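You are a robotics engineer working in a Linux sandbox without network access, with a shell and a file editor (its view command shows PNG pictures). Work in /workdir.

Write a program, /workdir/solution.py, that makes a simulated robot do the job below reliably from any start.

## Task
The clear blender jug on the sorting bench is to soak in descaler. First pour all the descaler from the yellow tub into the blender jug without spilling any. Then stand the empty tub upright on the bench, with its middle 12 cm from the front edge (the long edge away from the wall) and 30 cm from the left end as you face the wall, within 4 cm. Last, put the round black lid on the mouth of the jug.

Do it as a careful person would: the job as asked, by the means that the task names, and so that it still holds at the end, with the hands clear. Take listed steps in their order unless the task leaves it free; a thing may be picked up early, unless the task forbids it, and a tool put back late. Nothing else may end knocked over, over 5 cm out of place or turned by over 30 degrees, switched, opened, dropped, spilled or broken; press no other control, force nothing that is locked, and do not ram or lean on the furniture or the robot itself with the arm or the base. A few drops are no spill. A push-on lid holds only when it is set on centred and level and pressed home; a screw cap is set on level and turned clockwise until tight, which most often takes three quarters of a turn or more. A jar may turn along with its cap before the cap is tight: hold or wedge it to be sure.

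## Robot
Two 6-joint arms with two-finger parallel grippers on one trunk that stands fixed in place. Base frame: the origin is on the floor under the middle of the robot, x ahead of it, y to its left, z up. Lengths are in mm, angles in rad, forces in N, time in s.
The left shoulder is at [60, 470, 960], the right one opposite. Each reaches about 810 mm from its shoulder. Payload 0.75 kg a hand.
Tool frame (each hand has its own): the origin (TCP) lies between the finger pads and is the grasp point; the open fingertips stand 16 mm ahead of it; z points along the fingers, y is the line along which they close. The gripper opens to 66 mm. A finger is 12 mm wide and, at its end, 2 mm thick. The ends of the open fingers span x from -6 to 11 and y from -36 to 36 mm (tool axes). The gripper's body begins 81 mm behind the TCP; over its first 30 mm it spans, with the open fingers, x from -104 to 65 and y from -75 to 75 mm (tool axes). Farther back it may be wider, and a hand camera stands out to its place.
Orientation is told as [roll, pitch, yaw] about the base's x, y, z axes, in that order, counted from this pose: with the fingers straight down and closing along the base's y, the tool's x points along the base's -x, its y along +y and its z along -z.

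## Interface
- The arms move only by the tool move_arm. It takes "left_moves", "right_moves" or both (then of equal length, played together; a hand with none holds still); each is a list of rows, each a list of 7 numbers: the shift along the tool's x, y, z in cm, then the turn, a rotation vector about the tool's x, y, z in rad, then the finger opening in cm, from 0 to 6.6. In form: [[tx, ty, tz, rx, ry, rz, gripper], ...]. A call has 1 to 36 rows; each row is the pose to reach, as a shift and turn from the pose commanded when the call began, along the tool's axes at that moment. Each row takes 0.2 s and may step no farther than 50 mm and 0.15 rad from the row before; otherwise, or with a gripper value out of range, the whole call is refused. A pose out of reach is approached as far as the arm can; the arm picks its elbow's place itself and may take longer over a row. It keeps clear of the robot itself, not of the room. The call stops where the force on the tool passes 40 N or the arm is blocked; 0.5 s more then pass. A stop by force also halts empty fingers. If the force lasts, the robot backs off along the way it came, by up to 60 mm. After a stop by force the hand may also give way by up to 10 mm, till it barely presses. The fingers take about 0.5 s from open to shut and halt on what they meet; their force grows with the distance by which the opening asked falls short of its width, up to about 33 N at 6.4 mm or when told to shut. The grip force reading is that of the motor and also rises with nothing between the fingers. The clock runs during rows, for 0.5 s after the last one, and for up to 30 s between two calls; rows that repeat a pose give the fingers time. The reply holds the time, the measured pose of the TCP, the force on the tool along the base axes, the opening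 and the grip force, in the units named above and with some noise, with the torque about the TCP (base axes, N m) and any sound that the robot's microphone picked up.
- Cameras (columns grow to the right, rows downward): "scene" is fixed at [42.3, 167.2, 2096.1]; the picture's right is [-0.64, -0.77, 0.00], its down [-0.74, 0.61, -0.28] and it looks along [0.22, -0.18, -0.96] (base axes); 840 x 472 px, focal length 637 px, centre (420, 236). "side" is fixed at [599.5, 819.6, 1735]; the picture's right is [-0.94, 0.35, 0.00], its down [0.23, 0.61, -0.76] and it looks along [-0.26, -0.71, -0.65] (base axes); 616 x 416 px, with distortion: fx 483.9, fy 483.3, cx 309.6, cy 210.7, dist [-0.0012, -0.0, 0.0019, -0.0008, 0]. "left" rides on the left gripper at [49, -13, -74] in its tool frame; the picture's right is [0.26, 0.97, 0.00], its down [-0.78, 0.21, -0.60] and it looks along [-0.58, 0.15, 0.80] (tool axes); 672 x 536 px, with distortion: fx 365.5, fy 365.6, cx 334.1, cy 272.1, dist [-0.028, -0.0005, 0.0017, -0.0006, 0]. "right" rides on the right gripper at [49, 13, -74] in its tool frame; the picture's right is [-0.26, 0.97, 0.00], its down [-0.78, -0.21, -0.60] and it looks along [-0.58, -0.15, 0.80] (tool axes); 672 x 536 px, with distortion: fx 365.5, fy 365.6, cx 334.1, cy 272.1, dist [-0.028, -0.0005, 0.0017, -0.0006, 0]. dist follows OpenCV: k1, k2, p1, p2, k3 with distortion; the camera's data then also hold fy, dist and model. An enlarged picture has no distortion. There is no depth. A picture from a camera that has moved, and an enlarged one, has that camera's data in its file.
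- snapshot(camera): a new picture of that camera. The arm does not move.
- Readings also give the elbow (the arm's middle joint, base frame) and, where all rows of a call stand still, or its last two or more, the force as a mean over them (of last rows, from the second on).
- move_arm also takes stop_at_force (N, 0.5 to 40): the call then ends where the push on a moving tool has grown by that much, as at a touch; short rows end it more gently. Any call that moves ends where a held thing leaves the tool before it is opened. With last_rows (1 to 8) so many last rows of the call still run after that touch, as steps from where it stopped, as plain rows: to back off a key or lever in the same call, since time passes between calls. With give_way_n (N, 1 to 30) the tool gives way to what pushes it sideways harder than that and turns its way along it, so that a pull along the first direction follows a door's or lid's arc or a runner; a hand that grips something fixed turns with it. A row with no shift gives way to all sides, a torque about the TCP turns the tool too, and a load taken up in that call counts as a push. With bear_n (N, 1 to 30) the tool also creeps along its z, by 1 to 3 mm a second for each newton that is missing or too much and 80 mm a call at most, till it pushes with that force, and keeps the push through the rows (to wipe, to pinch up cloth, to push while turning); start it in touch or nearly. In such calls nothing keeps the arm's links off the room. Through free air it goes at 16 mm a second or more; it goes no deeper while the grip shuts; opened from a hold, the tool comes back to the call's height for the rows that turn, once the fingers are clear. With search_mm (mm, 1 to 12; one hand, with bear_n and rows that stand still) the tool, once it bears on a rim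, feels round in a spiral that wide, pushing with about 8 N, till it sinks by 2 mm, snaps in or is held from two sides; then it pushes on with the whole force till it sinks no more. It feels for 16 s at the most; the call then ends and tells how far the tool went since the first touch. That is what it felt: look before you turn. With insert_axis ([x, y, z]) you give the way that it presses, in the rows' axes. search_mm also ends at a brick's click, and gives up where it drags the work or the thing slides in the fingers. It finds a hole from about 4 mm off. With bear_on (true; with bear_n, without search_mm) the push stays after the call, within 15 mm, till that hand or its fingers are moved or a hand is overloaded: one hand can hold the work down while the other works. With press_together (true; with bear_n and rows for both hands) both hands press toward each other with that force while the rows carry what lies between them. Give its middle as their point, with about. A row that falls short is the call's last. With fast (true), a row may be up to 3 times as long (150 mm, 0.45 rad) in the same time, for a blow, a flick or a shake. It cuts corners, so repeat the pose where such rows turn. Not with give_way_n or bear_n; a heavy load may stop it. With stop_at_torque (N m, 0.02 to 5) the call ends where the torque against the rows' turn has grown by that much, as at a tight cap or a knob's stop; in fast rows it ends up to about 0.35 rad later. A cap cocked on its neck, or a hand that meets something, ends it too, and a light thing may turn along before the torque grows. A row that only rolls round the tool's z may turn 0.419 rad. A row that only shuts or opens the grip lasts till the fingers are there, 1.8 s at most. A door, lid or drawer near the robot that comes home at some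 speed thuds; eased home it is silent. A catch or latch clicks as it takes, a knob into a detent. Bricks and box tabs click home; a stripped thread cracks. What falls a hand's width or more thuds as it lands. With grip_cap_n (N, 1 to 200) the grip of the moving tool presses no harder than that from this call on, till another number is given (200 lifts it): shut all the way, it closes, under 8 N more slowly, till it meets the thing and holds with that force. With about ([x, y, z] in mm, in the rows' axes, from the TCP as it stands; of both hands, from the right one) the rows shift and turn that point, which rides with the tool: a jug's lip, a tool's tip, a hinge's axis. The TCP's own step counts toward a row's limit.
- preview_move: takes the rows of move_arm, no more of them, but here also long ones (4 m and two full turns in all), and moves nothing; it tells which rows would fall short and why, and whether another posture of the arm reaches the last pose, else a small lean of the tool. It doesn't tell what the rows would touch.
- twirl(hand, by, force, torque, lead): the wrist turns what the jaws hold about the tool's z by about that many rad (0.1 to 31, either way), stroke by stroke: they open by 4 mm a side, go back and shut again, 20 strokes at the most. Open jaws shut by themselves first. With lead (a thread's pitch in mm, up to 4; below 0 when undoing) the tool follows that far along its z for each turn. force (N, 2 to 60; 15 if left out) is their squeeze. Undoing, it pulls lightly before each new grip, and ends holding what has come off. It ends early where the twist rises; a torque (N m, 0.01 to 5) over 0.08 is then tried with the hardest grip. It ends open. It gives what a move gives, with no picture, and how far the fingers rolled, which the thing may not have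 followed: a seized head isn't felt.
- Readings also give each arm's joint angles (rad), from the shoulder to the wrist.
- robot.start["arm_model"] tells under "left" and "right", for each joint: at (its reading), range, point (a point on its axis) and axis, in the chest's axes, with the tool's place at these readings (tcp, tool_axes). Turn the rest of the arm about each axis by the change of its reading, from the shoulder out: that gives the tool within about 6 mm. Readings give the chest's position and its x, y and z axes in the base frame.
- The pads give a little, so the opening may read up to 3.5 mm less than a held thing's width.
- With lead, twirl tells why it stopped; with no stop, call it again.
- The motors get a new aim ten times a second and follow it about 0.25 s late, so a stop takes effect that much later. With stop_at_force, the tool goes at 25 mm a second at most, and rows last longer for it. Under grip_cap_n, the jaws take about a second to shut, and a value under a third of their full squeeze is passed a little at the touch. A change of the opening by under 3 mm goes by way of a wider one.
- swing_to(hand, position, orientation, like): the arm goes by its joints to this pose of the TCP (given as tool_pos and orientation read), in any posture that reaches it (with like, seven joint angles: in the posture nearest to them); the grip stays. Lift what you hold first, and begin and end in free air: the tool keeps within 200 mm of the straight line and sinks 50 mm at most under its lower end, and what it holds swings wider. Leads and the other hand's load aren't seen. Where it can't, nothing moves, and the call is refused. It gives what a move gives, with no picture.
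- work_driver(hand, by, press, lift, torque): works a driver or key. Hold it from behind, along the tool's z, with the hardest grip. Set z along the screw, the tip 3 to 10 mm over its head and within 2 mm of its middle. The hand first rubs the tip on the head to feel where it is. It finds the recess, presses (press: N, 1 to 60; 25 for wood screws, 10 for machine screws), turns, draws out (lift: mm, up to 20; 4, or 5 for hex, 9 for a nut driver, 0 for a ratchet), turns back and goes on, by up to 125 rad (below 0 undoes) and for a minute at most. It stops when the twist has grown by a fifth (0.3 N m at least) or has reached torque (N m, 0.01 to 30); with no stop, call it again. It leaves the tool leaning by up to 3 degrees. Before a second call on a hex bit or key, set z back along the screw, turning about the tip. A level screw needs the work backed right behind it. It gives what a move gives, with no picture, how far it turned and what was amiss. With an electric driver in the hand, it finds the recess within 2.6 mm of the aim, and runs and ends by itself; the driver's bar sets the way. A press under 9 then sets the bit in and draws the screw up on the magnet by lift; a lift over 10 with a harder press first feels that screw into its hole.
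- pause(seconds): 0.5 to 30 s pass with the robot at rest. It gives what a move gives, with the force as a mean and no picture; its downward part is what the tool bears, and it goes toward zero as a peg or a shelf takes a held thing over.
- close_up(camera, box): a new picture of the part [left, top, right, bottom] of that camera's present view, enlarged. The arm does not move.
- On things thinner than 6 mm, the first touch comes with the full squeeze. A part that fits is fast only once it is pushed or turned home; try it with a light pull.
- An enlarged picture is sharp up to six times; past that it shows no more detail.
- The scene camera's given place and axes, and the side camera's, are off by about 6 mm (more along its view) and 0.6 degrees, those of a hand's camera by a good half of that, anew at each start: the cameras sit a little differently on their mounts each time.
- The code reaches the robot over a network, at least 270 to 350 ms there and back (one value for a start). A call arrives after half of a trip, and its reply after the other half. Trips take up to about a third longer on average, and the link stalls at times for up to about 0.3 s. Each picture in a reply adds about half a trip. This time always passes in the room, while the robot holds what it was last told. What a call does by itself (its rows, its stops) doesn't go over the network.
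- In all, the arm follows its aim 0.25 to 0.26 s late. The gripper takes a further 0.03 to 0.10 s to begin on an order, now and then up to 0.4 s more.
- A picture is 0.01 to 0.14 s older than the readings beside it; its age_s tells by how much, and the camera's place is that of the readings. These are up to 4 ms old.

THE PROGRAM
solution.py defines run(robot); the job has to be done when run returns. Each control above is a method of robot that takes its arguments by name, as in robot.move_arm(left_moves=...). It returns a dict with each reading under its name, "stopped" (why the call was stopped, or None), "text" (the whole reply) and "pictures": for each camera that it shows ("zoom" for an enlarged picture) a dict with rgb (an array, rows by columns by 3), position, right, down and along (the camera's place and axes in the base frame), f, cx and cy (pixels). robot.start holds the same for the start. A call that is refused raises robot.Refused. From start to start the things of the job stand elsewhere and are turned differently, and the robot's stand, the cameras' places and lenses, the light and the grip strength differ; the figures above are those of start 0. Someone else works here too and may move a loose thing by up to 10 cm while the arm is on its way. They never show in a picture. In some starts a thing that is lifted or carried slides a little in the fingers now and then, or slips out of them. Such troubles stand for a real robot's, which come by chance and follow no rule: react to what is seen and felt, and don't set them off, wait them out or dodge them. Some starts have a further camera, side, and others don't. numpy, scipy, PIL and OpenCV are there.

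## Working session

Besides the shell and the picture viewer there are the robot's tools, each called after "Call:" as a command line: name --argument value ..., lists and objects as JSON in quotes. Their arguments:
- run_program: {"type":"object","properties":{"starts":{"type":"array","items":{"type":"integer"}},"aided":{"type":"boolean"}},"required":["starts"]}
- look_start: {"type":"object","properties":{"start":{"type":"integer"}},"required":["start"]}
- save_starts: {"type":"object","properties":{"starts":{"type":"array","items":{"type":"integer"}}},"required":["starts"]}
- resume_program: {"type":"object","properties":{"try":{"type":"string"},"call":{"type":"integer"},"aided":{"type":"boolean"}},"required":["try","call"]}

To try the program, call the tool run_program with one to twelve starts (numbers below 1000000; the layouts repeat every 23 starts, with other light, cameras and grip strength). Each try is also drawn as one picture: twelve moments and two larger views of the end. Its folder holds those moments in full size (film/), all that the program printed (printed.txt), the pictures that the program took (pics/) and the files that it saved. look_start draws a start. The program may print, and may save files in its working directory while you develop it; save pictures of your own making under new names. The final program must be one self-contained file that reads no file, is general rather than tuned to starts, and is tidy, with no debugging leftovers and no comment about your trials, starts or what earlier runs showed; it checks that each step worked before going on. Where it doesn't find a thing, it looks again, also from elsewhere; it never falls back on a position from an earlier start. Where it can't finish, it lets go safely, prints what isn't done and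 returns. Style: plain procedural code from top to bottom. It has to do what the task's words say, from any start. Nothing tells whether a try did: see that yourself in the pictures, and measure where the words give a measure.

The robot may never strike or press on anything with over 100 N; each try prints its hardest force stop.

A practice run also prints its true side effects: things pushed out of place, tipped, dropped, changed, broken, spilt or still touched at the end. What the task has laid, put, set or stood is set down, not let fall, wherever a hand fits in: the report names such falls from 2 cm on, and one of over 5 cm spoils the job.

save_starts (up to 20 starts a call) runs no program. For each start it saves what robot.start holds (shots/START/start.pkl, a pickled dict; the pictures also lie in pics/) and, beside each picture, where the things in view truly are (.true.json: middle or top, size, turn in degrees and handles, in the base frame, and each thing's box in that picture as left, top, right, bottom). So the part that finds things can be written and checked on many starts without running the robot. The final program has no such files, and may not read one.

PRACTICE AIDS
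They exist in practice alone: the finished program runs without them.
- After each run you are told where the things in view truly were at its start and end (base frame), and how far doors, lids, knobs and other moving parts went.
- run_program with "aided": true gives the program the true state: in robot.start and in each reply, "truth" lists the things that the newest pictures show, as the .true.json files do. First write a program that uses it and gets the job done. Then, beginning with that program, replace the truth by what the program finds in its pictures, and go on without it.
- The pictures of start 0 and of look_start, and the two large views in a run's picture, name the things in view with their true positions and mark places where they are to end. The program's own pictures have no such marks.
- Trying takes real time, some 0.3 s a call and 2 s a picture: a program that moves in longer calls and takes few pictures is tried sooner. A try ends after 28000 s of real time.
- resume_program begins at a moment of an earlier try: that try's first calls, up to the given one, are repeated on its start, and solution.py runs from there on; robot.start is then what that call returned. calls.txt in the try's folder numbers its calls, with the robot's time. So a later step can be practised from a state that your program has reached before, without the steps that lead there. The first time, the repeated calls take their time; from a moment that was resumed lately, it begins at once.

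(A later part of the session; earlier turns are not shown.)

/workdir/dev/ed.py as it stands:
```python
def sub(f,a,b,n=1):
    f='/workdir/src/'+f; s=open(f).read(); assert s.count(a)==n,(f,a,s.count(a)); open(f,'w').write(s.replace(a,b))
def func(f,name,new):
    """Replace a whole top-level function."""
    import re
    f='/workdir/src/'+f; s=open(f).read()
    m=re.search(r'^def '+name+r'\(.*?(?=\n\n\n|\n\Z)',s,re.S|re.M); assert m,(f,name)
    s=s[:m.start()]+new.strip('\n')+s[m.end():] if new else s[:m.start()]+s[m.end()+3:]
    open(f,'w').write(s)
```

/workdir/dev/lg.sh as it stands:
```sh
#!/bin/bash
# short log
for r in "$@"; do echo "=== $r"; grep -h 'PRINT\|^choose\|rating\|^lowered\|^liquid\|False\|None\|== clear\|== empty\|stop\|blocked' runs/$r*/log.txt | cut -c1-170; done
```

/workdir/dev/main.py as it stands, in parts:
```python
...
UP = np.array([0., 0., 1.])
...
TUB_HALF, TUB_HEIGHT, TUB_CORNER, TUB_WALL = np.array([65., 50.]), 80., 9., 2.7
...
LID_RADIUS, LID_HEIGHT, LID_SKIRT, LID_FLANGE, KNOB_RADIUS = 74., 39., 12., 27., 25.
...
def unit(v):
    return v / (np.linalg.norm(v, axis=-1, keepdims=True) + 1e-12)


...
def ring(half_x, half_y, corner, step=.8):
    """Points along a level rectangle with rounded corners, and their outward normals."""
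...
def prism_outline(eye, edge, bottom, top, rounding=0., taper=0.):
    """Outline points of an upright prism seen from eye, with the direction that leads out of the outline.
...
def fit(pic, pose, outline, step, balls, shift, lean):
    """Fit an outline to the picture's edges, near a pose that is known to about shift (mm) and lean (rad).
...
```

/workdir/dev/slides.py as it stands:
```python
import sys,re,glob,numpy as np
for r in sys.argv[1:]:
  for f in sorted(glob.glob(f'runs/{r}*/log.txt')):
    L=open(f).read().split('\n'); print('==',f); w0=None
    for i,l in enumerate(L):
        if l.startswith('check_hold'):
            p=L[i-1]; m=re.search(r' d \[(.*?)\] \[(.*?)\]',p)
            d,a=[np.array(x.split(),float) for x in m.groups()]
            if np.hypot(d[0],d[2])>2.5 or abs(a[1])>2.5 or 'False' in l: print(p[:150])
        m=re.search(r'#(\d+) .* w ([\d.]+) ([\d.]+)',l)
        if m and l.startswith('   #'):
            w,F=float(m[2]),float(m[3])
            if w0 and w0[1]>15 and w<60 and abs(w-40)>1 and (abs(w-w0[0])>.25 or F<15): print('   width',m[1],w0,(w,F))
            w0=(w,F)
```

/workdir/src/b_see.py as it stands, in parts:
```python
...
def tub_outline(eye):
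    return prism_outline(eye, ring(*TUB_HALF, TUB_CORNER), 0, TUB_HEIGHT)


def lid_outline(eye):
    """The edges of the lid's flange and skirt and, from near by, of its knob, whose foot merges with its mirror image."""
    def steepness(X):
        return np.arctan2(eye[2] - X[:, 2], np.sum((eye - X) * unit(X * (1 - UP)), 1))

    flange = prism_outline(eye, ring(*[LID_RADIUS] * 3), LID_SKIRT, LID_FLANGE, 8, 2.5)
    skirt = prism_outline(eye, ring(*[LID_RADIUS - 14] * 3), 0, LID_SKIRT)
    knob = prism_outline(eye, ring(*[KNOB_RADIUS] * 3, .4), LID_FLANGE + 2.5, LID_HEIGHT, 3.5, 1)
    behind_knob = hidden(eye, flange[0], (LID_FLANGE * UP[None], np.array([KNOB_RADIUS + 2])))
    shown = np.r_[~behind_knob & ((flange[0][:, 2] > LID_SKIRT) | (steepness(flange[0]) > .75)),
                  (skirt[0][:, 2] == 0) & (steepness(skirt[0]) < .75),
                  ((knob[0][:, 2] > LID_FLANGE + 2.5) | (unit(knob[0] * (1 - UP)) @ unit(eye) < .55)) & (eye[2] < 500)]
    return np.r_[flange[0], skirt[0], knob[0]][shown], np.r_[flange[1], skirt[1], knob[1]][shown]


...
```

View /workdir/out/m1.png

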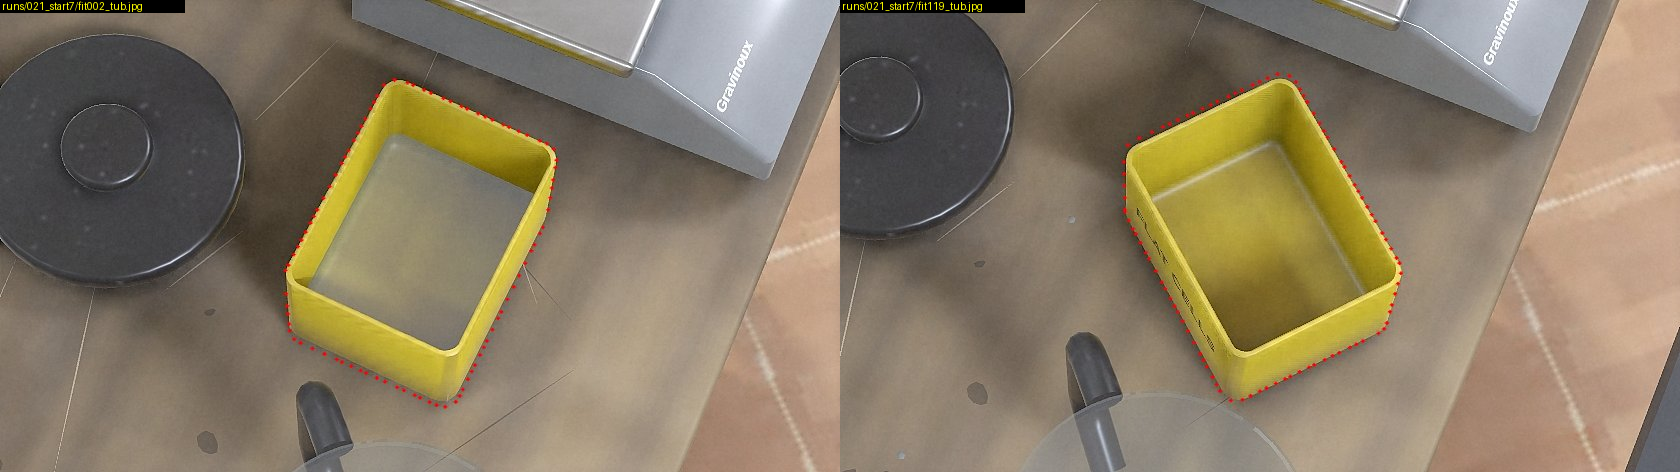

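```bash
cd /workdir; cat > dev/t22.py <<'E'
import sys,pickle,glob,cv2,random; sys.path.insert(0,'dev')
from main import *
fs=sorted(glob.glob('runs/018*/fit*_tub.pkl')+glob.glob('runs/021*/fit*_tub.pkl')); D={'scene':[],'hand':[]}
random.seed(1); random.shuffle(fs)
for f in fs:
    pic,pose,balls,shift,lean,r,t=pickle.load(open(f,'rb'))
    k='hand' if 'dist' in pic else 'scene'
    if r[1]>.5 and len(D[k])<(45 if k=='scene' else 25):
        pic['rgb']=cv2.imdecode(pic['rgb'],1); D[k].append((pic,pose,balls,shift,lean))
for bottom,taper,d in eval(sys.argv[1]):
    o=lambda eye: prism_outline(eye,ring(*(TUB_HALF-d),TUB_CORNER),bottom,TUB_HEIGHT,0,taper)
    out=''
    for k in D:
        q=np.array([fit(p,pose,o,yellow_step,b,s,l)[1] for p,pose,b,s,l in D[k]]); out+=f' {k} mean {q.mean():.3f} p10 {np.percentile(q,10):.2f} min {q.min():.2f}'
    print(bottom,taper,d,out,flush=True)
E
(python3 dev/t22.py "[(0,0,0),(0,1.5,0),(0,2.5,0),(3,0,0),(3,1,0)]" > /tmp/p1.txt &); python3 dev/t22.py "[(5,0,0),(5,1,0),(3,2,0),(2,1,.3),(7,0,0)]"; sleep 5; cat /tmp/p1.txt
```

```text
5 0 0  scene mean 0.936 p10 0.81 min 0.58 hand mean 0.856 p10 0.64 min 0.54
5 1 0  scene mean 0.890 p10 0.62 min 0.52 hand mean 0.794 p10 0.51 min 0.20
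3 2 0  scene mean 0.841 p10 0.52 min 0.49 hand mean 0.688 p10 0.18 min 0.00
2 1 0.3  scene mean 0.870 p10 0.52 min 0.49 hand mean 0.773 p10 0.42 min 0.09
7 0 0  scene mean 0.934 p10 0.79 min 0.59 hand mean 0.851 p10 0.69 min 0.50
0 0 0  scene mean 0.888 p10 0.69 min 0.56 hand mean 0.852 p10 0.69 min 0.53
0 1.5 0  scene mean 0.925 p10 0.84 min 0.64 hand mean 0.759 p10 0.44 min 0.08
0 2.5 0  scene mean 0.831 p10 0.51 min 0.49 hand mean 0.652 p10 0.11 min 0.00
3 0 0  scene mean 0.918 p10 0.71 min 0.58 hand mean 0.844 p10 0.60 min 0.35
3 1 0  scene mean 0.938 p10 0.82 min 0.56 hand mean 0.815 p10 0.59 min 0.22
```

```bash
cd /workdir/dev; cat > /tmp/e.py <<'E'
from ed import *
func('b_see.py','prism_outline','''
def prism_outline(eye, edge, bottom, top, rounding, taper=0.):
    """Outline points of an upright prism seen from eye, with the direction that leads out of the outline.

    Its bottom and top edges are rounded by the two radii in rounding, and its bottom edge is drawn in by taper.
    """
    (points, out), low, high = edge, bottom + rounding[0], top - rounding[1]
    facing = np.sum((eye - points) * out, 1) > 0
    lower, upper = facing != (eye[2] < low), facing != (eye[2] > high)
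    X = [(points - (rounding[0] + taper) * out + low * UP)[lower], (points - rounding[1] * out + high * UP)[upper]]
    along, away = [np.cross(UP, out[lower]), np.cross(UP, out[upper])], [out[lower] - UP, out[upper] + UP]
    heights = np.arange(low + .5, high, .5)[:, None]
    for i in np.nonzero(facing != np.roll(facing, 1))[0]:
        X.append((points[i] + points[i - 1]) / 2 - taper * (high - heights) / (high - low) * out[i] + heights * UP)
        along.append(UP + 0 * heights)
        away.append(out[i] + 0 * heights)
    radii = np.concatenate([np.full((len(part), 1), radius) for part, radius in zip(X, [*rounding] + [0] * len(X))])
    X, along, away = np.concatenate(X), np.concatenate(along), np.concatenate(away)
    normal = unit(np.cross(along, X - eye))
    normal *= np.sign(np.sum(normal * away, 1))[:, None]
    return X + radii * normal, normal
''')
sub('b_see.py','TUB_CORNER), 0, TUB_HEIGHT)','TUB_CORNER), 0, TUB_HEIGHT, (6, 0))')
sub('b_see.py','LID_FLANGE, 8, 2.5)','LID_FLANGE, (0, 8), 2.5)')
sub('b_see.py','* 3), 0, LID_SKIRT)','* 3), 0, LID_SKIRT, (0, 0))')
sub('b_see.py','LID_HEIGHT, 3.5, 1)','LID_HEIGHT, (0, 3.5), 1)')
E
PYTHONPATH=. python3 /tmp/e.py; cd ..; python3 dev/build.py
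sed -i 's/^for bottom,taper,d in/for bottom,taper,d,c in/; s/ring(\*(TUB_HALF-d),TUB_CORNER),bottom,TUB_HEIGHT,0,taper)/ring(*(TUB_HALF-d),c),0,TUB_HEIGHT,(bottom,taper))/; s/print(bottom,taper,d,/print(bottom,taper,d,c,/' dev/t22.py
(python3 dev/t22.py "[(4,0,0,9),(6,0,0,9),(8,0,0,9),(8,1,0,9),(6,1,0,9)]" > /tmp/p1.txt &); python3 dev/t22.py "[(8,0,.3,9),(8,0,-.3,9),(8,0,0,11),(10,0,0,11),(7,0,0,7)]"; sleep 5; cat /tmp/p1.txt
```

```text
8 0 0.3 9  scene mean 0.906 p10 0.65 min 0.53 hand mean 0.822 p10 0.57 min 0.37
8 0 -0.3 9  scene mean 0.904 p10 0.80 min 0.48 hand mean 0.853 p10 0.68 min 0.52
8 0 0 11  scene mean 0.960 p10 0.89 min 0.62 hand mean 0.840 p10 0.59 min 0.35
10 0 0 11  scene mean 0.929 p10 0.77 min 0.62 hand mean 0.826 p10 0.58 min 0.36
7 0 0 7  scene mean 0.891 p10 0.81 min 0.70 hand mean 0.835 p10 0.58 min 0.38
4 0 0 9  scene mean 0.932 p10 0.74 min 0.68 hand mean 0.847 p10 0.62 min 0.36
6 0 0 9  scene mean 0.957 p10 0.89 min 0.77 hand mean 0.843 p10 0.60 min 0.36
8 0 0 9  scene mean 0.959 p10 0.90 min 0.73 hand mean 0.850 p10 0.68 min 0.53
8 1 0 9  scene mean 0.946 p10 0.87 min 0.66 hand mean 0.850 p10 0.67 min 0.52
```

```bash
cd /workdir/dev; python3 - <<'E'
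from ed import *
sub('b_see.py','TUB_HEIGHT, (6, 0))','TUB_HEIGHT, (8, 0))')
E
cd ..; python3 dev/build.py; cp -r src src_v5
```

```text
(no output)
```

Call:
run_program --starts '[9,10,16,18,19,22]' --aided true

```text
start 9: the program ran to its end; ended at 627 s after 238 calls; force stops 0; side effects: none; picture: runs/022_start9/film.png
truly, at the start (base frame, mm): flat cell tub middle [403.0, -172.0, 900.0], turned 27.0 degrees; blender jug middle [383.0, 55.0, 963.0], turned 21.0 degrees; sorting bench top [480.0, -220.0, 860.0], turned -90.0 degrees; blender lid middle [627.0, -177.0, 879.0], turned -177.0 degrees; scrap scale tare button middle [272.0, -450.0, 924.0], slid to -0.0 (shut 0.0, open 2.0); scrap scale middle [376.0, -390.0, 990.0], turned -90.0 degrees; breaker board till switch middle [646.0, -355.0, 1235.0], turned to 44.0 degrees (shut 0.0, open 44.0); breaker board test switch middle [646.0, -305.0, 1235.0], turned to 44.0 degrees (shut 0.0, open 44.0); breaker board motors switch middle [646.0, -255.0, 1235.0], turned to 44.0 degrees (shut 0.0, open 44.0); workshop light wall switch middle [714.0, -550.0, 1245.0], turned to 44.0 degrees (shut 0.0, open 44.0); breaker board video switch middle [646.0, -205.0, 1235.0], turned to 44.0 degrees (shut 0.0, open 44.0)
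truly, at the end (base frame, mm): flat cell tub middle [373.0, -160.0, 900.0], turned 40.0 degrees; blender jug middle [383.0, 55.0, 963.0], turned 21.0 degrees; sorting bench top [480.0, -220.0, 860.0], turned -90.0 degrees; blender lid middle [361.0, 47.0, 1072.0], turned -62.0 degrees; scrap scale tare button middle [272.0, -450.0, 924.0], slid to -0.0 (shut 0.0, open 2.0); scrap scale middle [376.0, -390.0, 990.0], turned -90.0 degrees; breaker board till switch middle [646.0, -355.0, 1235.0], turned to 44.0 degrees (shut 0.0, open 44.0); breaker board test switch middle [646.0, -305.0, 1235.0], turned to 44.0 degrees (shut 0.0, open 44.0); breaker board motors switch middle [646.0, -255.0, 1235.0], turned to 44.0 degrees (shut 0.0, open 44.0); workshop light wall switch middle [714.0, -550.0, 1245.0], turned to 44.0 degrees (shut 0.0, open 44.0); breaker board video switch middle [646.0, -205.0, 1235.0], turned to 44.0 degrees (shut 0.0, open 44.0)
truly, parts that move: scrap scale tare button slides from 0 (shut) to 2 (open) mm: -0 at the start, -0 to -0 on the way, -0 at the end; breaker board till switch turns from 0 (shut) to 44 (open) degrees: 44 at the start, 44 to 44 on the way, 44 at the end; breaker board test switch turns from 0 (shut) to 44 (open) degrees: 44 at the start, 44 to 44 on the way, 44 at the end; breaker board motors switch turns from 0 (shut) to 44 (open) degrees: 44 at the start, 44 to 44 on the way, 44 at the end; workshop light wall switch turns from 0 (shut) to 44 (open) degrees: 44 at the start, 44 to 44 on the way, 44 at the end; breaker board video switch turns from 0 (shut) to 44 (open) degrees: 44 at the start, 44 to 44 on the way, 44 at the end; breaker board main switch turns from 0 (shut) to 44 (open) degrees: 44 at the start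, 44 to 44 on the way, 44 at the end; breaker board desk switch turns from 0 (shut) to 44 (open) degrees: 44 at the start, 44 to 44 on the way, 44 at the end
Trouble: no camera shows how the tub hangs over the jug.
Trouble: the right camera has lost sight of the lid.
Trouble: the right camera has lost sight of the lid.
Trouble: the right camera has lost sight of the lid.
real 1900 s, calls 238

start 10: the program ran to its end; ended at 320 s after 142 calls; force stops 0; side effects: none; picture: runs/022_start10/film.png
truly, at the start (base frame, mm): flat cell tub middle [441.0, -111.0, 900.0], turned 178.0 degrees; blender jug middle [356.0, 86.0, 963.0], turned 14.0 degrees; sorting bench top [480.0, -220.0, 860.0], turned -90.0 degrees; blender lid middle [656.0, -115.0, 879.0], turned -178.0 degrees; scrap scale tare button middle [307.0, -450.0, 924.0], slid to -0.0 (shut 0.0, open 2.0); scrap scale middle [411.0, -390.0, 990.0], turned -90.0 degrees; breaker board motors switch middle [646.0, -255.0, 1235.0], turned to 44.0 degrees (shut 0.0, open 44.0); breaker board video switch middle [646.0, -205.0, 1235.0], turned to 44.0 degrees (shut 0.0, open 44.0)
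truly, at the end (base frame, mm): flat cell tub middle [365.0, -150.0, 900.0], turned 112.0 degrees; blender jug middle [356.0, 86.0, 963.0], turned 14.0 degrees; sorting bench top [480.0, -220.0, 860.0], turned -90.0 degrees; blender lid middle [333.0, 80.0, 1072.0], turned -119.0 degrees; scrap scale tare button middle [307.0, -450.0, 924.0], slid to -0.0 (shut 0.0, open 2.0); scrap scale middle [411.0, -390.0, 990.0], turned -90.0 degrees; breaker board motors switch middle [646.0, -255.0, 1235.0], turned to 44.0 degrees (shut 0.0, open 44.0); breaker board video switch middle [646.0, -205.0, 1235.0], turned to 44.0 degrees (shut 0.0, open 44.0)
truly, parts that move: scrap scale tare button slides from 0 (shut) to 2 (open) mm: -0 at the start, -0 to -0 on the way, -0 at the end; breaker board motors switch turns from 0 (shut) to 44 (open) degrees: 44 at the start, 44 to 44 on the way, 44 at the end; breaker board video switch turns from 0 (shut) to 44 (open) degrees: 44 at the start, 44 to 44 on the way, 44 at the end; breaker board desk switch turns from 0 (shut) to 44 (open) degrees: 44 at the start, 44 to 44 on the way, 44 at the end; breaker board main switch turns from 0 (shut) to 44 (open) degrees: 44 at the start, 44 to 44 on the way, 44 at the end
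real 1064 s, calls 142

start 16: the program ran to its end; ended at 429 s after 184 calls; force stops 0; side effects: none; picture: runs/022_start16/film.png
truly, at the start (base frame, mm): flat cell tub middle [484.0, -148.0, 900.0], turned 12.0 degrees; blender jug middle [472.0, 37.0, 963.0], turned -96.0 degrees; sorting bench top [480.0, -220.0, 860.0], turned -90.0 degrees; blender lid middle [657.0, -60.0, 879.0], turned 0.0 degrees; scrap scale tare button middle [358.0, -450.0, 924.0], slid to -0.0 (shut 0.0, open 2.0); scrap scale middle [462.0, -390.0, 990.0], turned -90.0 degrees; breaker board till switch middle [646.0, -355.0, 1235.0], turned to 44.0 degrees (shut 0.0, open 44.0); breaker board test switch middle [646.0, -305.0, 1235.0], turned to 44.0 degrees (shut 0.0, open 44.0); breaker board motors switch middle [646.0, -255.0, 1235.0], turned to 44.0 degrees (shut 0.0, open 44.0)
truly, at the end (base frame, mm): flat cell tub middle [361.0, -141.0, 900.0], turned 69.0 degrees; blender jug middle [472.0, 37.0, 963.0], turned -96.0 degrees; sorting bench top [480.0, -220.0, 860.0], turned -90.0 degrees; blender lid middle [476.0, 62.0, 1072.0], turned 1.0 degrees; scrap scale tare button middle [358.0, -450.0, 924.0], slid to -0.0 (shut 0.0, open 2.0); scrap scale middle [462.0, -390.0, 990.0], turned -90.0 degrees; breaker board till switch middle [646.0, -355.0, 1235.0], turned to 44.0 degrees (shut 0.0, open 44.0); breaker board test switch middle [646.0, -305.0, 1235.0], turned to 44.0 degrees (shut 0.0, open 44.0); breaker board motors switch middle [646.0, -255.0, 1235.0], turned to 44.0 degrees (shut 0.0, open 44.0); workshop light wall switch middle [714.0, -550.0, 1245.0], turned to 44.0 degrees (shut 0.0, open 44.0)
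truly, parts that move: scrap scale tare button slides from 0 (shut) to 2 (open) mm: -0 at the start, -0 to -0 on the way, -0 at the end; breaker board till switch turns from 0 (shut) to 44 (open) degrees: 44 at the start, 44 to 44 on the way, 44 at the end; breaker board test switch turns from 0 (shut) to 44 (open) degrees: 44 at the start, 44 to 44 on the way, 44 at the end; breaker board motors switch turns from 0 (shut) to 44 (open) degrees: 44 at the start, 44 to 44 on the way, 44 at the end; breaker board desk switch turns from 0 (shut) to 44 (open) degrees: 44 at the start, 44 to 44 on the way, 44 at the end; breaker board main switch turns from 0 (shut) to 44 (open) degrees: 44 at the start, 44 to 44 on the way, 44 at the end; breaker board video switch turns from 0 (shut) to 44 (open) degrees: 44 at the start, 44 to 44 on the way, 44 at the end; workshop light wall switch turns from 0 (shut) to 44 (open) degrees: 44 at the start, 44 to 44 on the way, 44 at the end
real 1303 s, calls 184

start 18: the program ran to its end; ended at 470 s after 193 calls; force stops 0; side effects: none; picture: runs/022_start18/film.png
truly, at the start (base frame, mm): flat cell tub middle [404.0, -35.0, 900.0], turned 179.0 degrees; blender jug middle [400.0, 143.0, 963.0], turned 165.0 degrees; sorting bench top [480.0, -120.0, 860.0], turned -90.0 degrees; blender lid middle [630.0, 4.0, 879.0], turned 128.0 degrees; scrap scale tare button middle [300.0, -350.0, 924.0], slid to -0.0 (shut 0.0, open 2.0); scrap scale middle [404.0, -290.0, 990.0], turned -90.0 degrees; breaker board till switch middle [646.0, -255.0, 1235.0], turned to 44.0 degrees (shut 0.0, open 44.0); workshop light wall switch middle [714.0, -450.0, 1245.0], turned to 44.0 degrees (shut 0.0, open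 44.0); breaker board test switch middle [646.0, -205.0, 1235.0], turned to 44.0 degrees (shut 0.0, open 44.0)
truly, at the end (base frame, mm): flat cell tub middle [345.0, -61.0, 900.0], turned -133.0 degrees; blender jug middle [425.0, 79.0, 963.0], turned 167.0 degrees; sorting bench top [480.0, -120.0, 860.0], turned -90.0 degrees; blender lid middle [451.0, 75.0, 1072.0], turned 149.0 degrees; scrap scale tare button middle [300.0, -350.0, 924.0], slid to -0.0 (shut 0.0, open 2.0); scrap scale middle [404.0, -290.0, 990.0], turned -90.0 degrees; breaker board till switch middle [646.0, -255.0, 1235.0], turned to 44.0 degrees (shut 0.0, open 44.0); workshop light wall switch middle [714.0, -450.0, 1245.0], turned to 44.0 degrees (shut 0.0, open 44.0); breaker board test switch middle [646.0, -205.0, 1235.0], turned to 44.0 degrees (shut 0.0, open 44.0)
truly, parts that move: scrap scale tare button slides from 0 (shut) to 2 (open) mm: -0 at the start, -0 to -0 on the way, -0 at the end; breaker board till switch turns from 0 (shut) to 44 (open) degrees: 44 at the start, 44 to 44 on the way, 44 at the end; workshop light wall switch turns from 0 (shut) to 44 (open) degrees: 44 at the start, 44 to 44 on the way, 44 at the end; breaker board test switch turns from 0 (shut) to 44 (open) degrees: 44 at the start, 44 to 44 on the way, 44 at the end; breaker board motors switch turns from 0 (shut) to 44 (open) degrees: 44 at the start, 44 to 44 on the way, 44 at the end; breaker board video switch turns from 0 (shut) to 44 (open) degrees: 44 at the start, 44 to 44 on the way, 44 at the end; breaker board desk switch turns from 0 (shut) to 44 (open) degrees: 44 at the start, 44 to 44 on the way, 44 at the end; breaker board main switch turns from 0 (shut) to 44 (open) degrees: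 44 at the start, 44 to 44 on the way, 44 at the end
real 1415 s, calls 193

start 19: the program ran to its end; ended at 397 s after 158 calls; force stops 0; side effects: none; picture: runs/022_start19/film.png
truly, at the start (base frame, mm): flat cell tub middle [409.0, -177.0, 900.0], turned 27.0 degrees; blender jug middle [411.0, 22.0, 963.0], turned 35.0 degrees; sorting bench top [530.0, -270.0, 860.0], turned -90.0 degrees; blender lid middle [659.0, -133.0, 879.0], turned -92.0 degrees; scrap scale tare button middle [334.0, -500.0, 924.0], slid to -0.0 (shut 0.0, open 2.0); scrap scale middle [438.0, -440.0, 990.0], turned -90.0 degrees; breaker board till switch middle [696.0, -405.0, 1235.0], turned to 44.0 degrees (shut 0.0, open 44.0); breaker board test switch middle [696.0, -355.0, 1235.0], turned to 44.0 degrees (shut 0.0, open 44.0); breaker board motors switch middle [696.0, -305.0, 1235.0], turned to 44.0 degrees (shut 0.0, open 44.0)
truly, at the end (base frame, mm): flat cell tub middle [420.0, -202.0, 900.0], turned 14.0 degrees; blender jug middle [411.0, 22.0, 963.0], turned 35.0 degrees; sorting bench top [530.0, -270.0, 860.0], turned -90.0 degrees; blender lid middle [390.0, 6.0, 1072.0], turned -114.0 degrees; scrap scale tare button middle [334.0, -500.0, 924.0], slid to -0.0 (shut 0.0, open 2.0); scrap scale middle [438.0, -440.0, 990.0], turned -90.0 degrees; breaker board till switch middle [696.0, -405.0, 1235.0], turned to 44.0 degrees (shut 0.0, open 44.0); breaker board test switch middle [696.0, -355.0, 1235.0], turned to 44.0 degrees (shut 0.0, open 44.0); breaker board motors switch middle [696.0, -305.0, 1235.0], turned to 44.0 degrees (shut 0.0, open 44.0)
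truly, parts that move: scrap scale tare button slides from 0 (shut) to 2 (open) mm: -0 at the start, -0 to -0 on the way, -0 at the end; breaker board till switch turns from 0 (shut) to 44 (open) degrees: 44 at the start, 44 to 44 on the way, 44 at the end; breaker board test switch turns from 0 (shut) to 44 (open) degrees: 44 at the start, 44 to 44 on the way, 44 at the end; breaker board motors switch turns from 0 (shut) to 44 (open) degrees: 44 at the start, 44 to 44 on the way, 44 at the end; breaker board video switch turns from 0 (shut) to 44 (open) degrees: 44 at the start, 44 to 44 on the way, 44 at the end; breaker board desk switch turns from 0 (shut) to 44 (open) degrees: 44 at the start, 44 to 44 on the way, 44 at the end; breaker board main switch turns from 0 (shut) to 44 (open) degrees: 44 at the start, 44 to 44 on the way, 44 at the end
real 1189 s, calls 158

start 22: the program ran to its end; ended at 448 s after 185 calls; force stops 0; side effects: none; picture: runs/022_start22/film.png
truly, at the start (base frame, mm): flat cell tub middle [387.0, -112.0, 900.0], turned -78.0 degrees; blender jug middle [310.0, 117.0, 963.0], turned -61.0 degrees; sorting bench top [480.0, -170.0, 860.0], turned -90.0 degrees; blender lid middle [603.0, 10.0, 879.0], turned 157.0 degrees; scrap scale tare button middle [272.0, -400.0, 924.0], slid to -0.0 (shut 0.0, open 2.0); scrap scale middle [376.0, -340.0, 990.0], turned -90.0 degrees; breaker board till switch middle [646.0, -305.0, 1235.0], turned to 44.0 degrees (shut 0.0, open 44.0); breaker board test switch middle [646.0, -255.0, 1235.0], turned to 44.0 degrees (shut 0.0, open 44.0); workshop light wall switch middle [714.0, -500.0, 1245.0], turned to 44.0 degrees (shut 0.0, open 44.0); breaker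 board motors switch middle [646.0, -205.0, 1235.0], turned to 44.0 degrees (shut 0.0, open 44.0)
truly, at the end (base frame, mm): flat cell tub middle [342.0, -100.0, 900.0], turned -39.0 degrees; blender jug middle [310.0, 117.0, 963.0], turned -62.0 degrees; sorting bench top [480.0, -170.0, 860.0], turned -90.0 degrees; blender lid middle [301.0, 141.0, 1072.0], turned 148.0 degrees; scrap scale tare button middle [272.0, -400.0, 924.0], slid to -0.0 (shut 0.0, open 2.0); scrap scale middle [376.0, -340.0, 990.0], turned -90.0 degrees; breaker board till switch middle [646.0, -305.0, 1235.0], turned to 44.0 degrees (shut 0.0, open 44.0); breaker board test switch middle [646.0, -255.0, 1235.0], turned to 44.0 degrees (shut 0.0, open 44.0); workshop light wall switch middle [714.0, -500.0, 1245.0], turned to 44.0 degrees (shut 0.0, open 44.0); breaker board motors switch middle [646.0, -205.0, 1235.0], turned to 44.0 degrees (shut 0.0, open 44.0)
truly, parts that move: scrap scale tare button slides from 0 (shut) to 2 (open) mm: -0 at the start, -0 to -0 on the way, -0 at the end; breaker board till switch turns from 0 (shut) to 44 (open) degrees: 44 at the start, 44 to 44 on the way, 44 at the end; breaker board test switch turns from 0 (shut) to 44 (open) degrees: 44 at the start, 44 to 44 on the way, 44 at the end; workshop light wall switch turns from 0 (shut) to 44 (open) degrees: 44 at the start, 44 to 44 on the way, 44 at the end; breaker board motors switch turns from 0 (shut) to 44 (open) degrees: 44 at the start, 44 to 44 on the way, 44 at the end; breaker board video switch turns from 0 (shut) to 44 (open) degrees: 44 at the start, 44 to 44 on the way, 44 at the end; breaker board desk switch turns from 0 (shut) to 44 (open) degrees: 44 at the start, 44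 to 44 on the way, 44 at the end; breaker board main switch turns from 0 (shut) to 44 (open) degrees: 44 at the start, 44 to 44 on the way, 44 at the end
real 1380 s, calls 185
```

```bash
cd /workdir; dev/lg.sh 022_start9 022_start10 022_start16 022_start18 022_start19 022_start22; python3 dev/slides.py 022 | cut -c1-200 | head -30
```

```text
=== 022_start9
choose tub 59 (0.57, 'right', array([63.6, 16. , 68. ]), 'lean 49', 'dn', array([ 456.6,   -3.7, 1126. ]))
pour rating 0.51
check_hold False: held tub [ 417.1  -14.1 1172.3] tilt 34.8 TRUE [ 412.   -4. 1187.] yaw 96.0 tilt 39 bias [-3.6 -2.3  5.8] shift [-15.7 -16.7   0. ]
align_scene False: held tub [ 419.4  -13.7 1172.6] tilt 38.5 TRUE [ 412.   -4. 1187.] yaw 96.0 tilt 39 bias [-3.6 -2.3  5.8] shift [-15.7 -16.7   0. ]
PRINT Trouble: no camera shows how the tub hangs over the jug.
== clear_away #32
lowered True: held tub [ 398.2 -128.6  891.9] tilt 1.6 TRUE [ 396. -115.  900.] yaw 71.0 tilt 0 bias [-3.6 -2.3  5.8] shift [-14.6 -18.4   0. ]
choose tub 60 (0.72, 'right', array([63.6, 16. , 68. ]), 'lean 49', 'up', array([ 441.2,  -27.2, 1128.7]))
pour rating 0.52
align_scene False: held tub [ 418.7  -21.7 1171.1] tilt 34.9 TRUE [ 414.  -10. 1184.] yaw 92.0 tilt 39 bias [3.8 2.2 4.2] shift [-13.1 -18.2   0. ]
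== empty_tub #93
liquid False
lowered True: held tub [ 371.3 -173.8  896.5] tilt 1.1 TRUE [ 372. -161.  900.] yaw 40.0 tilt 0 bias [3.8 2.2 4.2] shift [-16.9 -16.3   0. ]
choose lid 31 (0.85, 'right', array([-5.6, -0. , 46.5]), 'lean 55', 'dn', array([ 355.3,   35.4, 1083. ]))
sight lid None TRUE [ 627. -177.  879.] yaw -177.0 tilt 0 bias [-1.4  1.4  1.2]
PRINT Trouble: the right camera has lost sight of the lid.
== clear_away #143
choose lid 32 (0.68, 'right', array([-5.6, -0. , 46.5]), 'lean 55', 'dn', array([ 348. ,   39.2, 1083. ]))
sight lid None TRUE [ 627. -177.  879.] yaw -177.0 tilt 0 bias [-1.4  1.4  1.2]
PRINT Trouble: the right camera has lost sight of the lid.
== clear_away #157
choose lid 32 (0.54, 'right', array([-5.6, -0. , 46.5]), 'lean 55', 'dn', array([ 347.8,   39.5, 1083. ]))
choose lid 4 (0.22, 'right', array([-4.8, -0. , 47.2]), 'lean 50', 'dn', array([625.6,  -6.2, 890. ]))
sight lid None TRUE [ 627. -177.  879.] yaw -177.0 tilt 0 bias [-1.2  1.   1. ]
PRINT Trouble: the right camera has lost sight of the lid.
== clear_away #171
choose lid 32 (0.51, 'right', array([-10.3,  -0. ,  41.3]), 'lean 45', 'up', array([ 347.6,   39.3, 1083. ]))
choose lid 4 (0.17, 'right', array([-4.8, -0. , 47.2]), 'lean 50', 'dn', array([625.4,  -6.4, 890. ]))
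lowered True: held lid [ 363.9   42.3 1073.5] tilt 0.5 TRUE [ 361.   47. 1076.] yaw -62.0 tilt 3 bias [2.7 2.7 2.7] shift [-9.1 -9.2  0. ]
=== 022_start10
choose tub 62 (0.56, 'right', array([ 63.6, -16. ,  68. ]), 'lean 49', 'dn', array([ 255.1,  124.5, 1126. ]))
pour rating 0.53
== empty_tub #36
liquid False
lowered True: held tub [ 362.5 -154.2  896.8] tilt 0.9 TRUE [ 365. -150.  901.] yaw 112.0 tilt 1 bias [ 0.8  0.8 -4.5] shift [-17.1  -2.    0. ]
choose lid 33 (1.0, 'right', array([-5.6, -0. , 46.5]), 'lean 55', 'dn', array([ 328.2,   77.1, 1083. ]))
lowered True: held lid [ 335.6   78.5 1072.4] tilt 1.6 TRUE [ 334.   80. 1072.] yaw -119.0 tilt 0 bias [ 3.5 -1.  -3.4] shift [-10.9  -2.4   0. ]
=== 022_start16
choose tub 22 None
choose tub 8 (0.69, 'right', array([63.6,  0. , 68. ]), 'lean 0', 'dn', array([ 363.2, -125.1,  890. ]))
lowered True: held tub [ 363.6 -113.1  897.5] tilt 1.2 TRUE [ 362. -117.  900.] yaw 69.0 tilt 0 bias [ 1.9  2.7 -1.2] shift [-2.2  9.5  0. ]
choose tub 30 (0.7, 'left', array([ 63.6, -16. ,  68. ]), 'lean 49', 'dn', array([ 531. ,  149.5, 1128.7]))
pour rating 0.87
check_hold False: held tub [ 515.7  127.  1179.3] tilt 35.0 TRUE [ 517.  127. 1186.] yaw 102.0 tilt 37 bias [-1.6 -0.7 -0.1] shift [-3.7  3.5  0. ]
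== empty_tub #84
liquid False
lowered True: held tub [ 357.1 -143.   897. ] tilt 0.7 TRUE [ 361. -142.  902.] yaw 69.0 tilt 2 bias [-1.6 -0.7 -0.1] shift [-6.9  4.2  0. ]
choose lid 22 (0.62, 'right', array([-6.4, -0. , 45.8]), 'lean 60', 'dn', array([ 468.4,   58.6, 1083. ]))
lowered True: held lid [ 464.6   71.5 1074.9] tilt 1.0 TRUE [ 477.   62. 1074.] yaw 1.0 tilt 2 bias [-0.7 -1.5  0.6] shift [-11.1  17.2   0. ]
=== 022_start18
choose tub 44 (0.44, 'left', array([63.6,  0. , 68. ]), 'lean 25', 'dn', array([ 342.9,   52.2, 1126. ]))
choose tub 8 (0.95, 'right', array([63.6,  0. , 68. ]), 'lean 15', 'dn', array([320.8, -44.6, 890. ]))
lowered True: held tub [320.6 -55.4 898. ] tilt 1.6 TRUE [322. -57. 900.] yaw -180.0 tilt 0 bias [0.5 0.5 1.5] shift [ 0.3 24.8  0. ]
choose tub 44 (1.0, 'left', array([63.6,  8. , 68. ]), 'lean 42', 'dn', array([ 329.9,   95.3, 1128.7]))
pour rating 0.98
pour rating 0.70
== empty_tub #89
liquid False
check_hold False: held tub [347.5 -54.6 932.3] tilt 0.3 TRUE [342. -66. 934.] yaw -132.0 tilt 3 bias [-1.2 -1.5 -1.7] shift [-0.1 23.3  0. ]
lowered True: held tub [354.3 -54.5 895. ] tilt 1.7 TRUE [348. -64. 900.] yaw -131.0 tilt 0 bias [-1.2 -1.5 -1.7] shift [ 5.6 34.4  0. ]
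choose lid 22 (0.25, 'right', array([-6.4, -0. , 45.8]), 'lean 60', 'dn', array([ 454.5,   84.1, 1083. ]))
choose lid 4 None
lowered True: held lid [ 451.9   74.4 1074.2] tilt 0.9 TRUE [ 451.   75. 1074.] yaw 149.0 tilt 1 bias [-0.6  0.4  0.7] shift [ 2.1 24.3  0. ]
=== 022_start19
choose tub 56 (0.6, 'right', array([ 8. , 48.6, 68. ]), 'lean 55', 'up', array([ 325.5,   75.7, 1128.7]))
pour rating 0.51
== empty_tub #41
liquid False
lowered True: held tub [ 427.5 -209.9  894.5] tilt 1.4 TRUE [ 421. -194.  900.] yaw 12.0 tilt 0 bias [ 0.9  1.3 -1.8] shift [-1.4 -7.7  0. ]
choose lid 30 (0.85, 'right', array([-4.8, -0. , 47.2]), 'lean 50', 'dn', array([ 396. ,   -6.1, 1083. ]))
lowered True: held lid [ 392.8   -2.8 1063.4] tilt 1.3 TRUE [ 390.    6. 1072.] yaw -114.0 tilt 0 bias [ 1.6  0.5 -1.1] shift [-8.9 -3.4  0. ]
=== 022_start22
choose tub 46 (0.26, 'left', array([ 63.6, -16. ,  68. ]), 'lean 49', 'dn', array([ 354.3,  232.2, 1128.7]))
choose tub 8 (0.96, 'right', array([ 0. , 48.6, 68. ]), 'lean 0', 'up', array([314.9, -60.6, 890. ]))
lowered True: held tub [317.1 -63.  899.7] tilt 0.8 TRUE [318. -64. 900.] yaw -40.0 tilt 0 bias [-0.6 -0.8  0.1] shift [ 3.2 -5.3  0. ]
choose tub 50 (1.0, 'left', array([-2. , 48.6, 68. ]), 'lean 49', 'up', array([ 205.4,   99.4, 1128.7]))
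pour rating 0.98
== empty_tub #84
liquid False
lowered True: held tub [349.1 -96.7 897. ] tilt 1.1 TRUE [ 342. -100.  900.] yaw -39.0 tilt 0 bias [-1.9  0.4 -0. ] shift [ 8.7 -1.7  0. ]
choose lid 30 (0.8, 'left', array([-6.4, -0. , 45.8]), 'lean 60', 'dn', array([ 305.1,  145.1, 1083. ]))
lowered True: held lid [ 300.9  141.2 1068.7] tilt 1.8 TRUE [ 301.  141. 1072.] yaw 148.0 tilt 0 bias [-0.7 -1.3  0.4] shift [ 1.7 -3.8  0. ]
== runs/022_start10/log.txt
   width 38 (2.7, 32.8) (2.4, 32.8)
 fit #97 lid hand q 0.51 n 116 d [ 3.9  1.1 -2.1] [-0.3  4.8  0.6] at [21.8  1.3 15.1] tilt 119.6 TRUE [ 657. -116.  910.] yaw -179.0 tilt 0
== runs/022_start16/log.txt
 fit #75 tub hand q 0.82 n 77 d [ 2.5 -0.1  0.4] [-0.   2.3  0. ] at [ 36.1 -64.9   5.9] tilt 127.9 TRUE [ 521.  141. 1174.] yaw 97.0 tilt 15
 fit #80 tub hand q 0.55 n 78 d [1.6 0.  0.1] [-0.1  1.6  0.1] at [ 36.  -64.9   5.7] tilt 128.1 TRUE [ 517.  127. 1186.] yaw 102.0 tilt 37
   width 86 (2.9, 23.4) (2.5, 23.0)
 fit #142 lid hand q 0.69 n 104 d [ 0.5  0.8 -2.6] [ 0.4 -0.4 -1.6] at [18.8  2.1 12.4] tilt 119.5 TRUE [658. -61. 879.] yaw 0.0 tilt 0
 fit #145 lid hand q 0.70 n 100 d [-1.2  0.5  2.2] [ 0.2 -0.8 -0.2] at [17.5  2.6 14.6] tilt 120.3 TRUE [656. -60. 910.] yaw 1.0 tilt 0
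== runs/022_start18/log.txt
 fit #21 tub hand q 0.93 n 77 d [-0.2  0.8  2.6] [-0.1  1.  -0. ] at [  6.8 -62.9  28.2] tilt 164.7 TRUE [406. -33. 932.] yaw 179.0 tilt 1
   width 91 (2.7, 33.0) (2.4, 32.9)
 fit #104 tub hand q 0.44 n 34 d [ 1.  -0.2  0.3] [-0.  -0.4 -0. ] at [29.5 63.2 15.2] tilt 138.0 TRUE [342. -66. 934.] yaw -132.0 tilt 3
 fit #149 lid hand q 0.71 n 132 d [-4.2 12.5 11. ] [-0.3  2.1  2. ] at [14.2 12.3 26.5] tilt 117.1 TRUE [630.   4. 879.] yaw 128.0 tilt 0
 fit #157 lid hand q 0.53 n 122 d [ 3.2  0.5 -2.7] [-0.1  2.1  0.3] at [20.6  0.  13.1] tilt 120.8 TRUE [ 374.  118. 1111.] yaw 148.0 tilt 3
== runs/022_start19/log.txt
 fit #51 tub hand q 1.00 n 66 d [2.6 0.  0.8] [-0.   0.5  0. ] at [-26.1  48.5   9.1] tilt 120.8 TRUE [ 345.   70. 1166.] yaw 91.0 tilt 16
== runs/022_start22/log.txt
   width 86 (2.7, 30.4) (2.4, 29.5)
 fit #142 lid hand q 0.50 n 130 d [-3.  -7.3  5.8] [-0.8  1.2 -4.8] at [15.5 -8.1 21.1] tilt 118.0 TRUE [603.  10. 879.] yaw 158.0 tilt 0
 fit #150 lid hand q 0.77 n 114 d [ 1.  -0.8 -0.4] [ 0.3 -2.8 -0.4] at [19.  -0.4 14.2] tilt 122.8 TRUE [ 254.  221. 1111.] yaw 148.0 tilt 1
 fit #153 lid hand q 0.78 n 116 d [ 1.  -0.9 -0.1] [ 0.3 -3.1 -0.4] at [19.2 -0.6 14.1] tilt 123.1 TRUE [ 296.  139. 1112.] yaw 148.0 tilt 1
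== runs/022_start9/log.txt
 fit #31 tub hand q 0.52 n 86 d [ 1.3 -0.3  0.3] [ 0.2  1.3 -0.2] at [34.2 65.1  7.7] tilt 128.9 TRUE [ 412.   -4. 1187.] yaw 96.0 tilt 39
   width 96 (2.7, 23.6) (2.4, 23.9)
   width 122 (2.4, 24.2) (2.7, 24.3)
   width 202 (50.7, 23.5) (50.4, 23.0)
   width 203 (50.4, 23.0) (49.8, 21.8)
```

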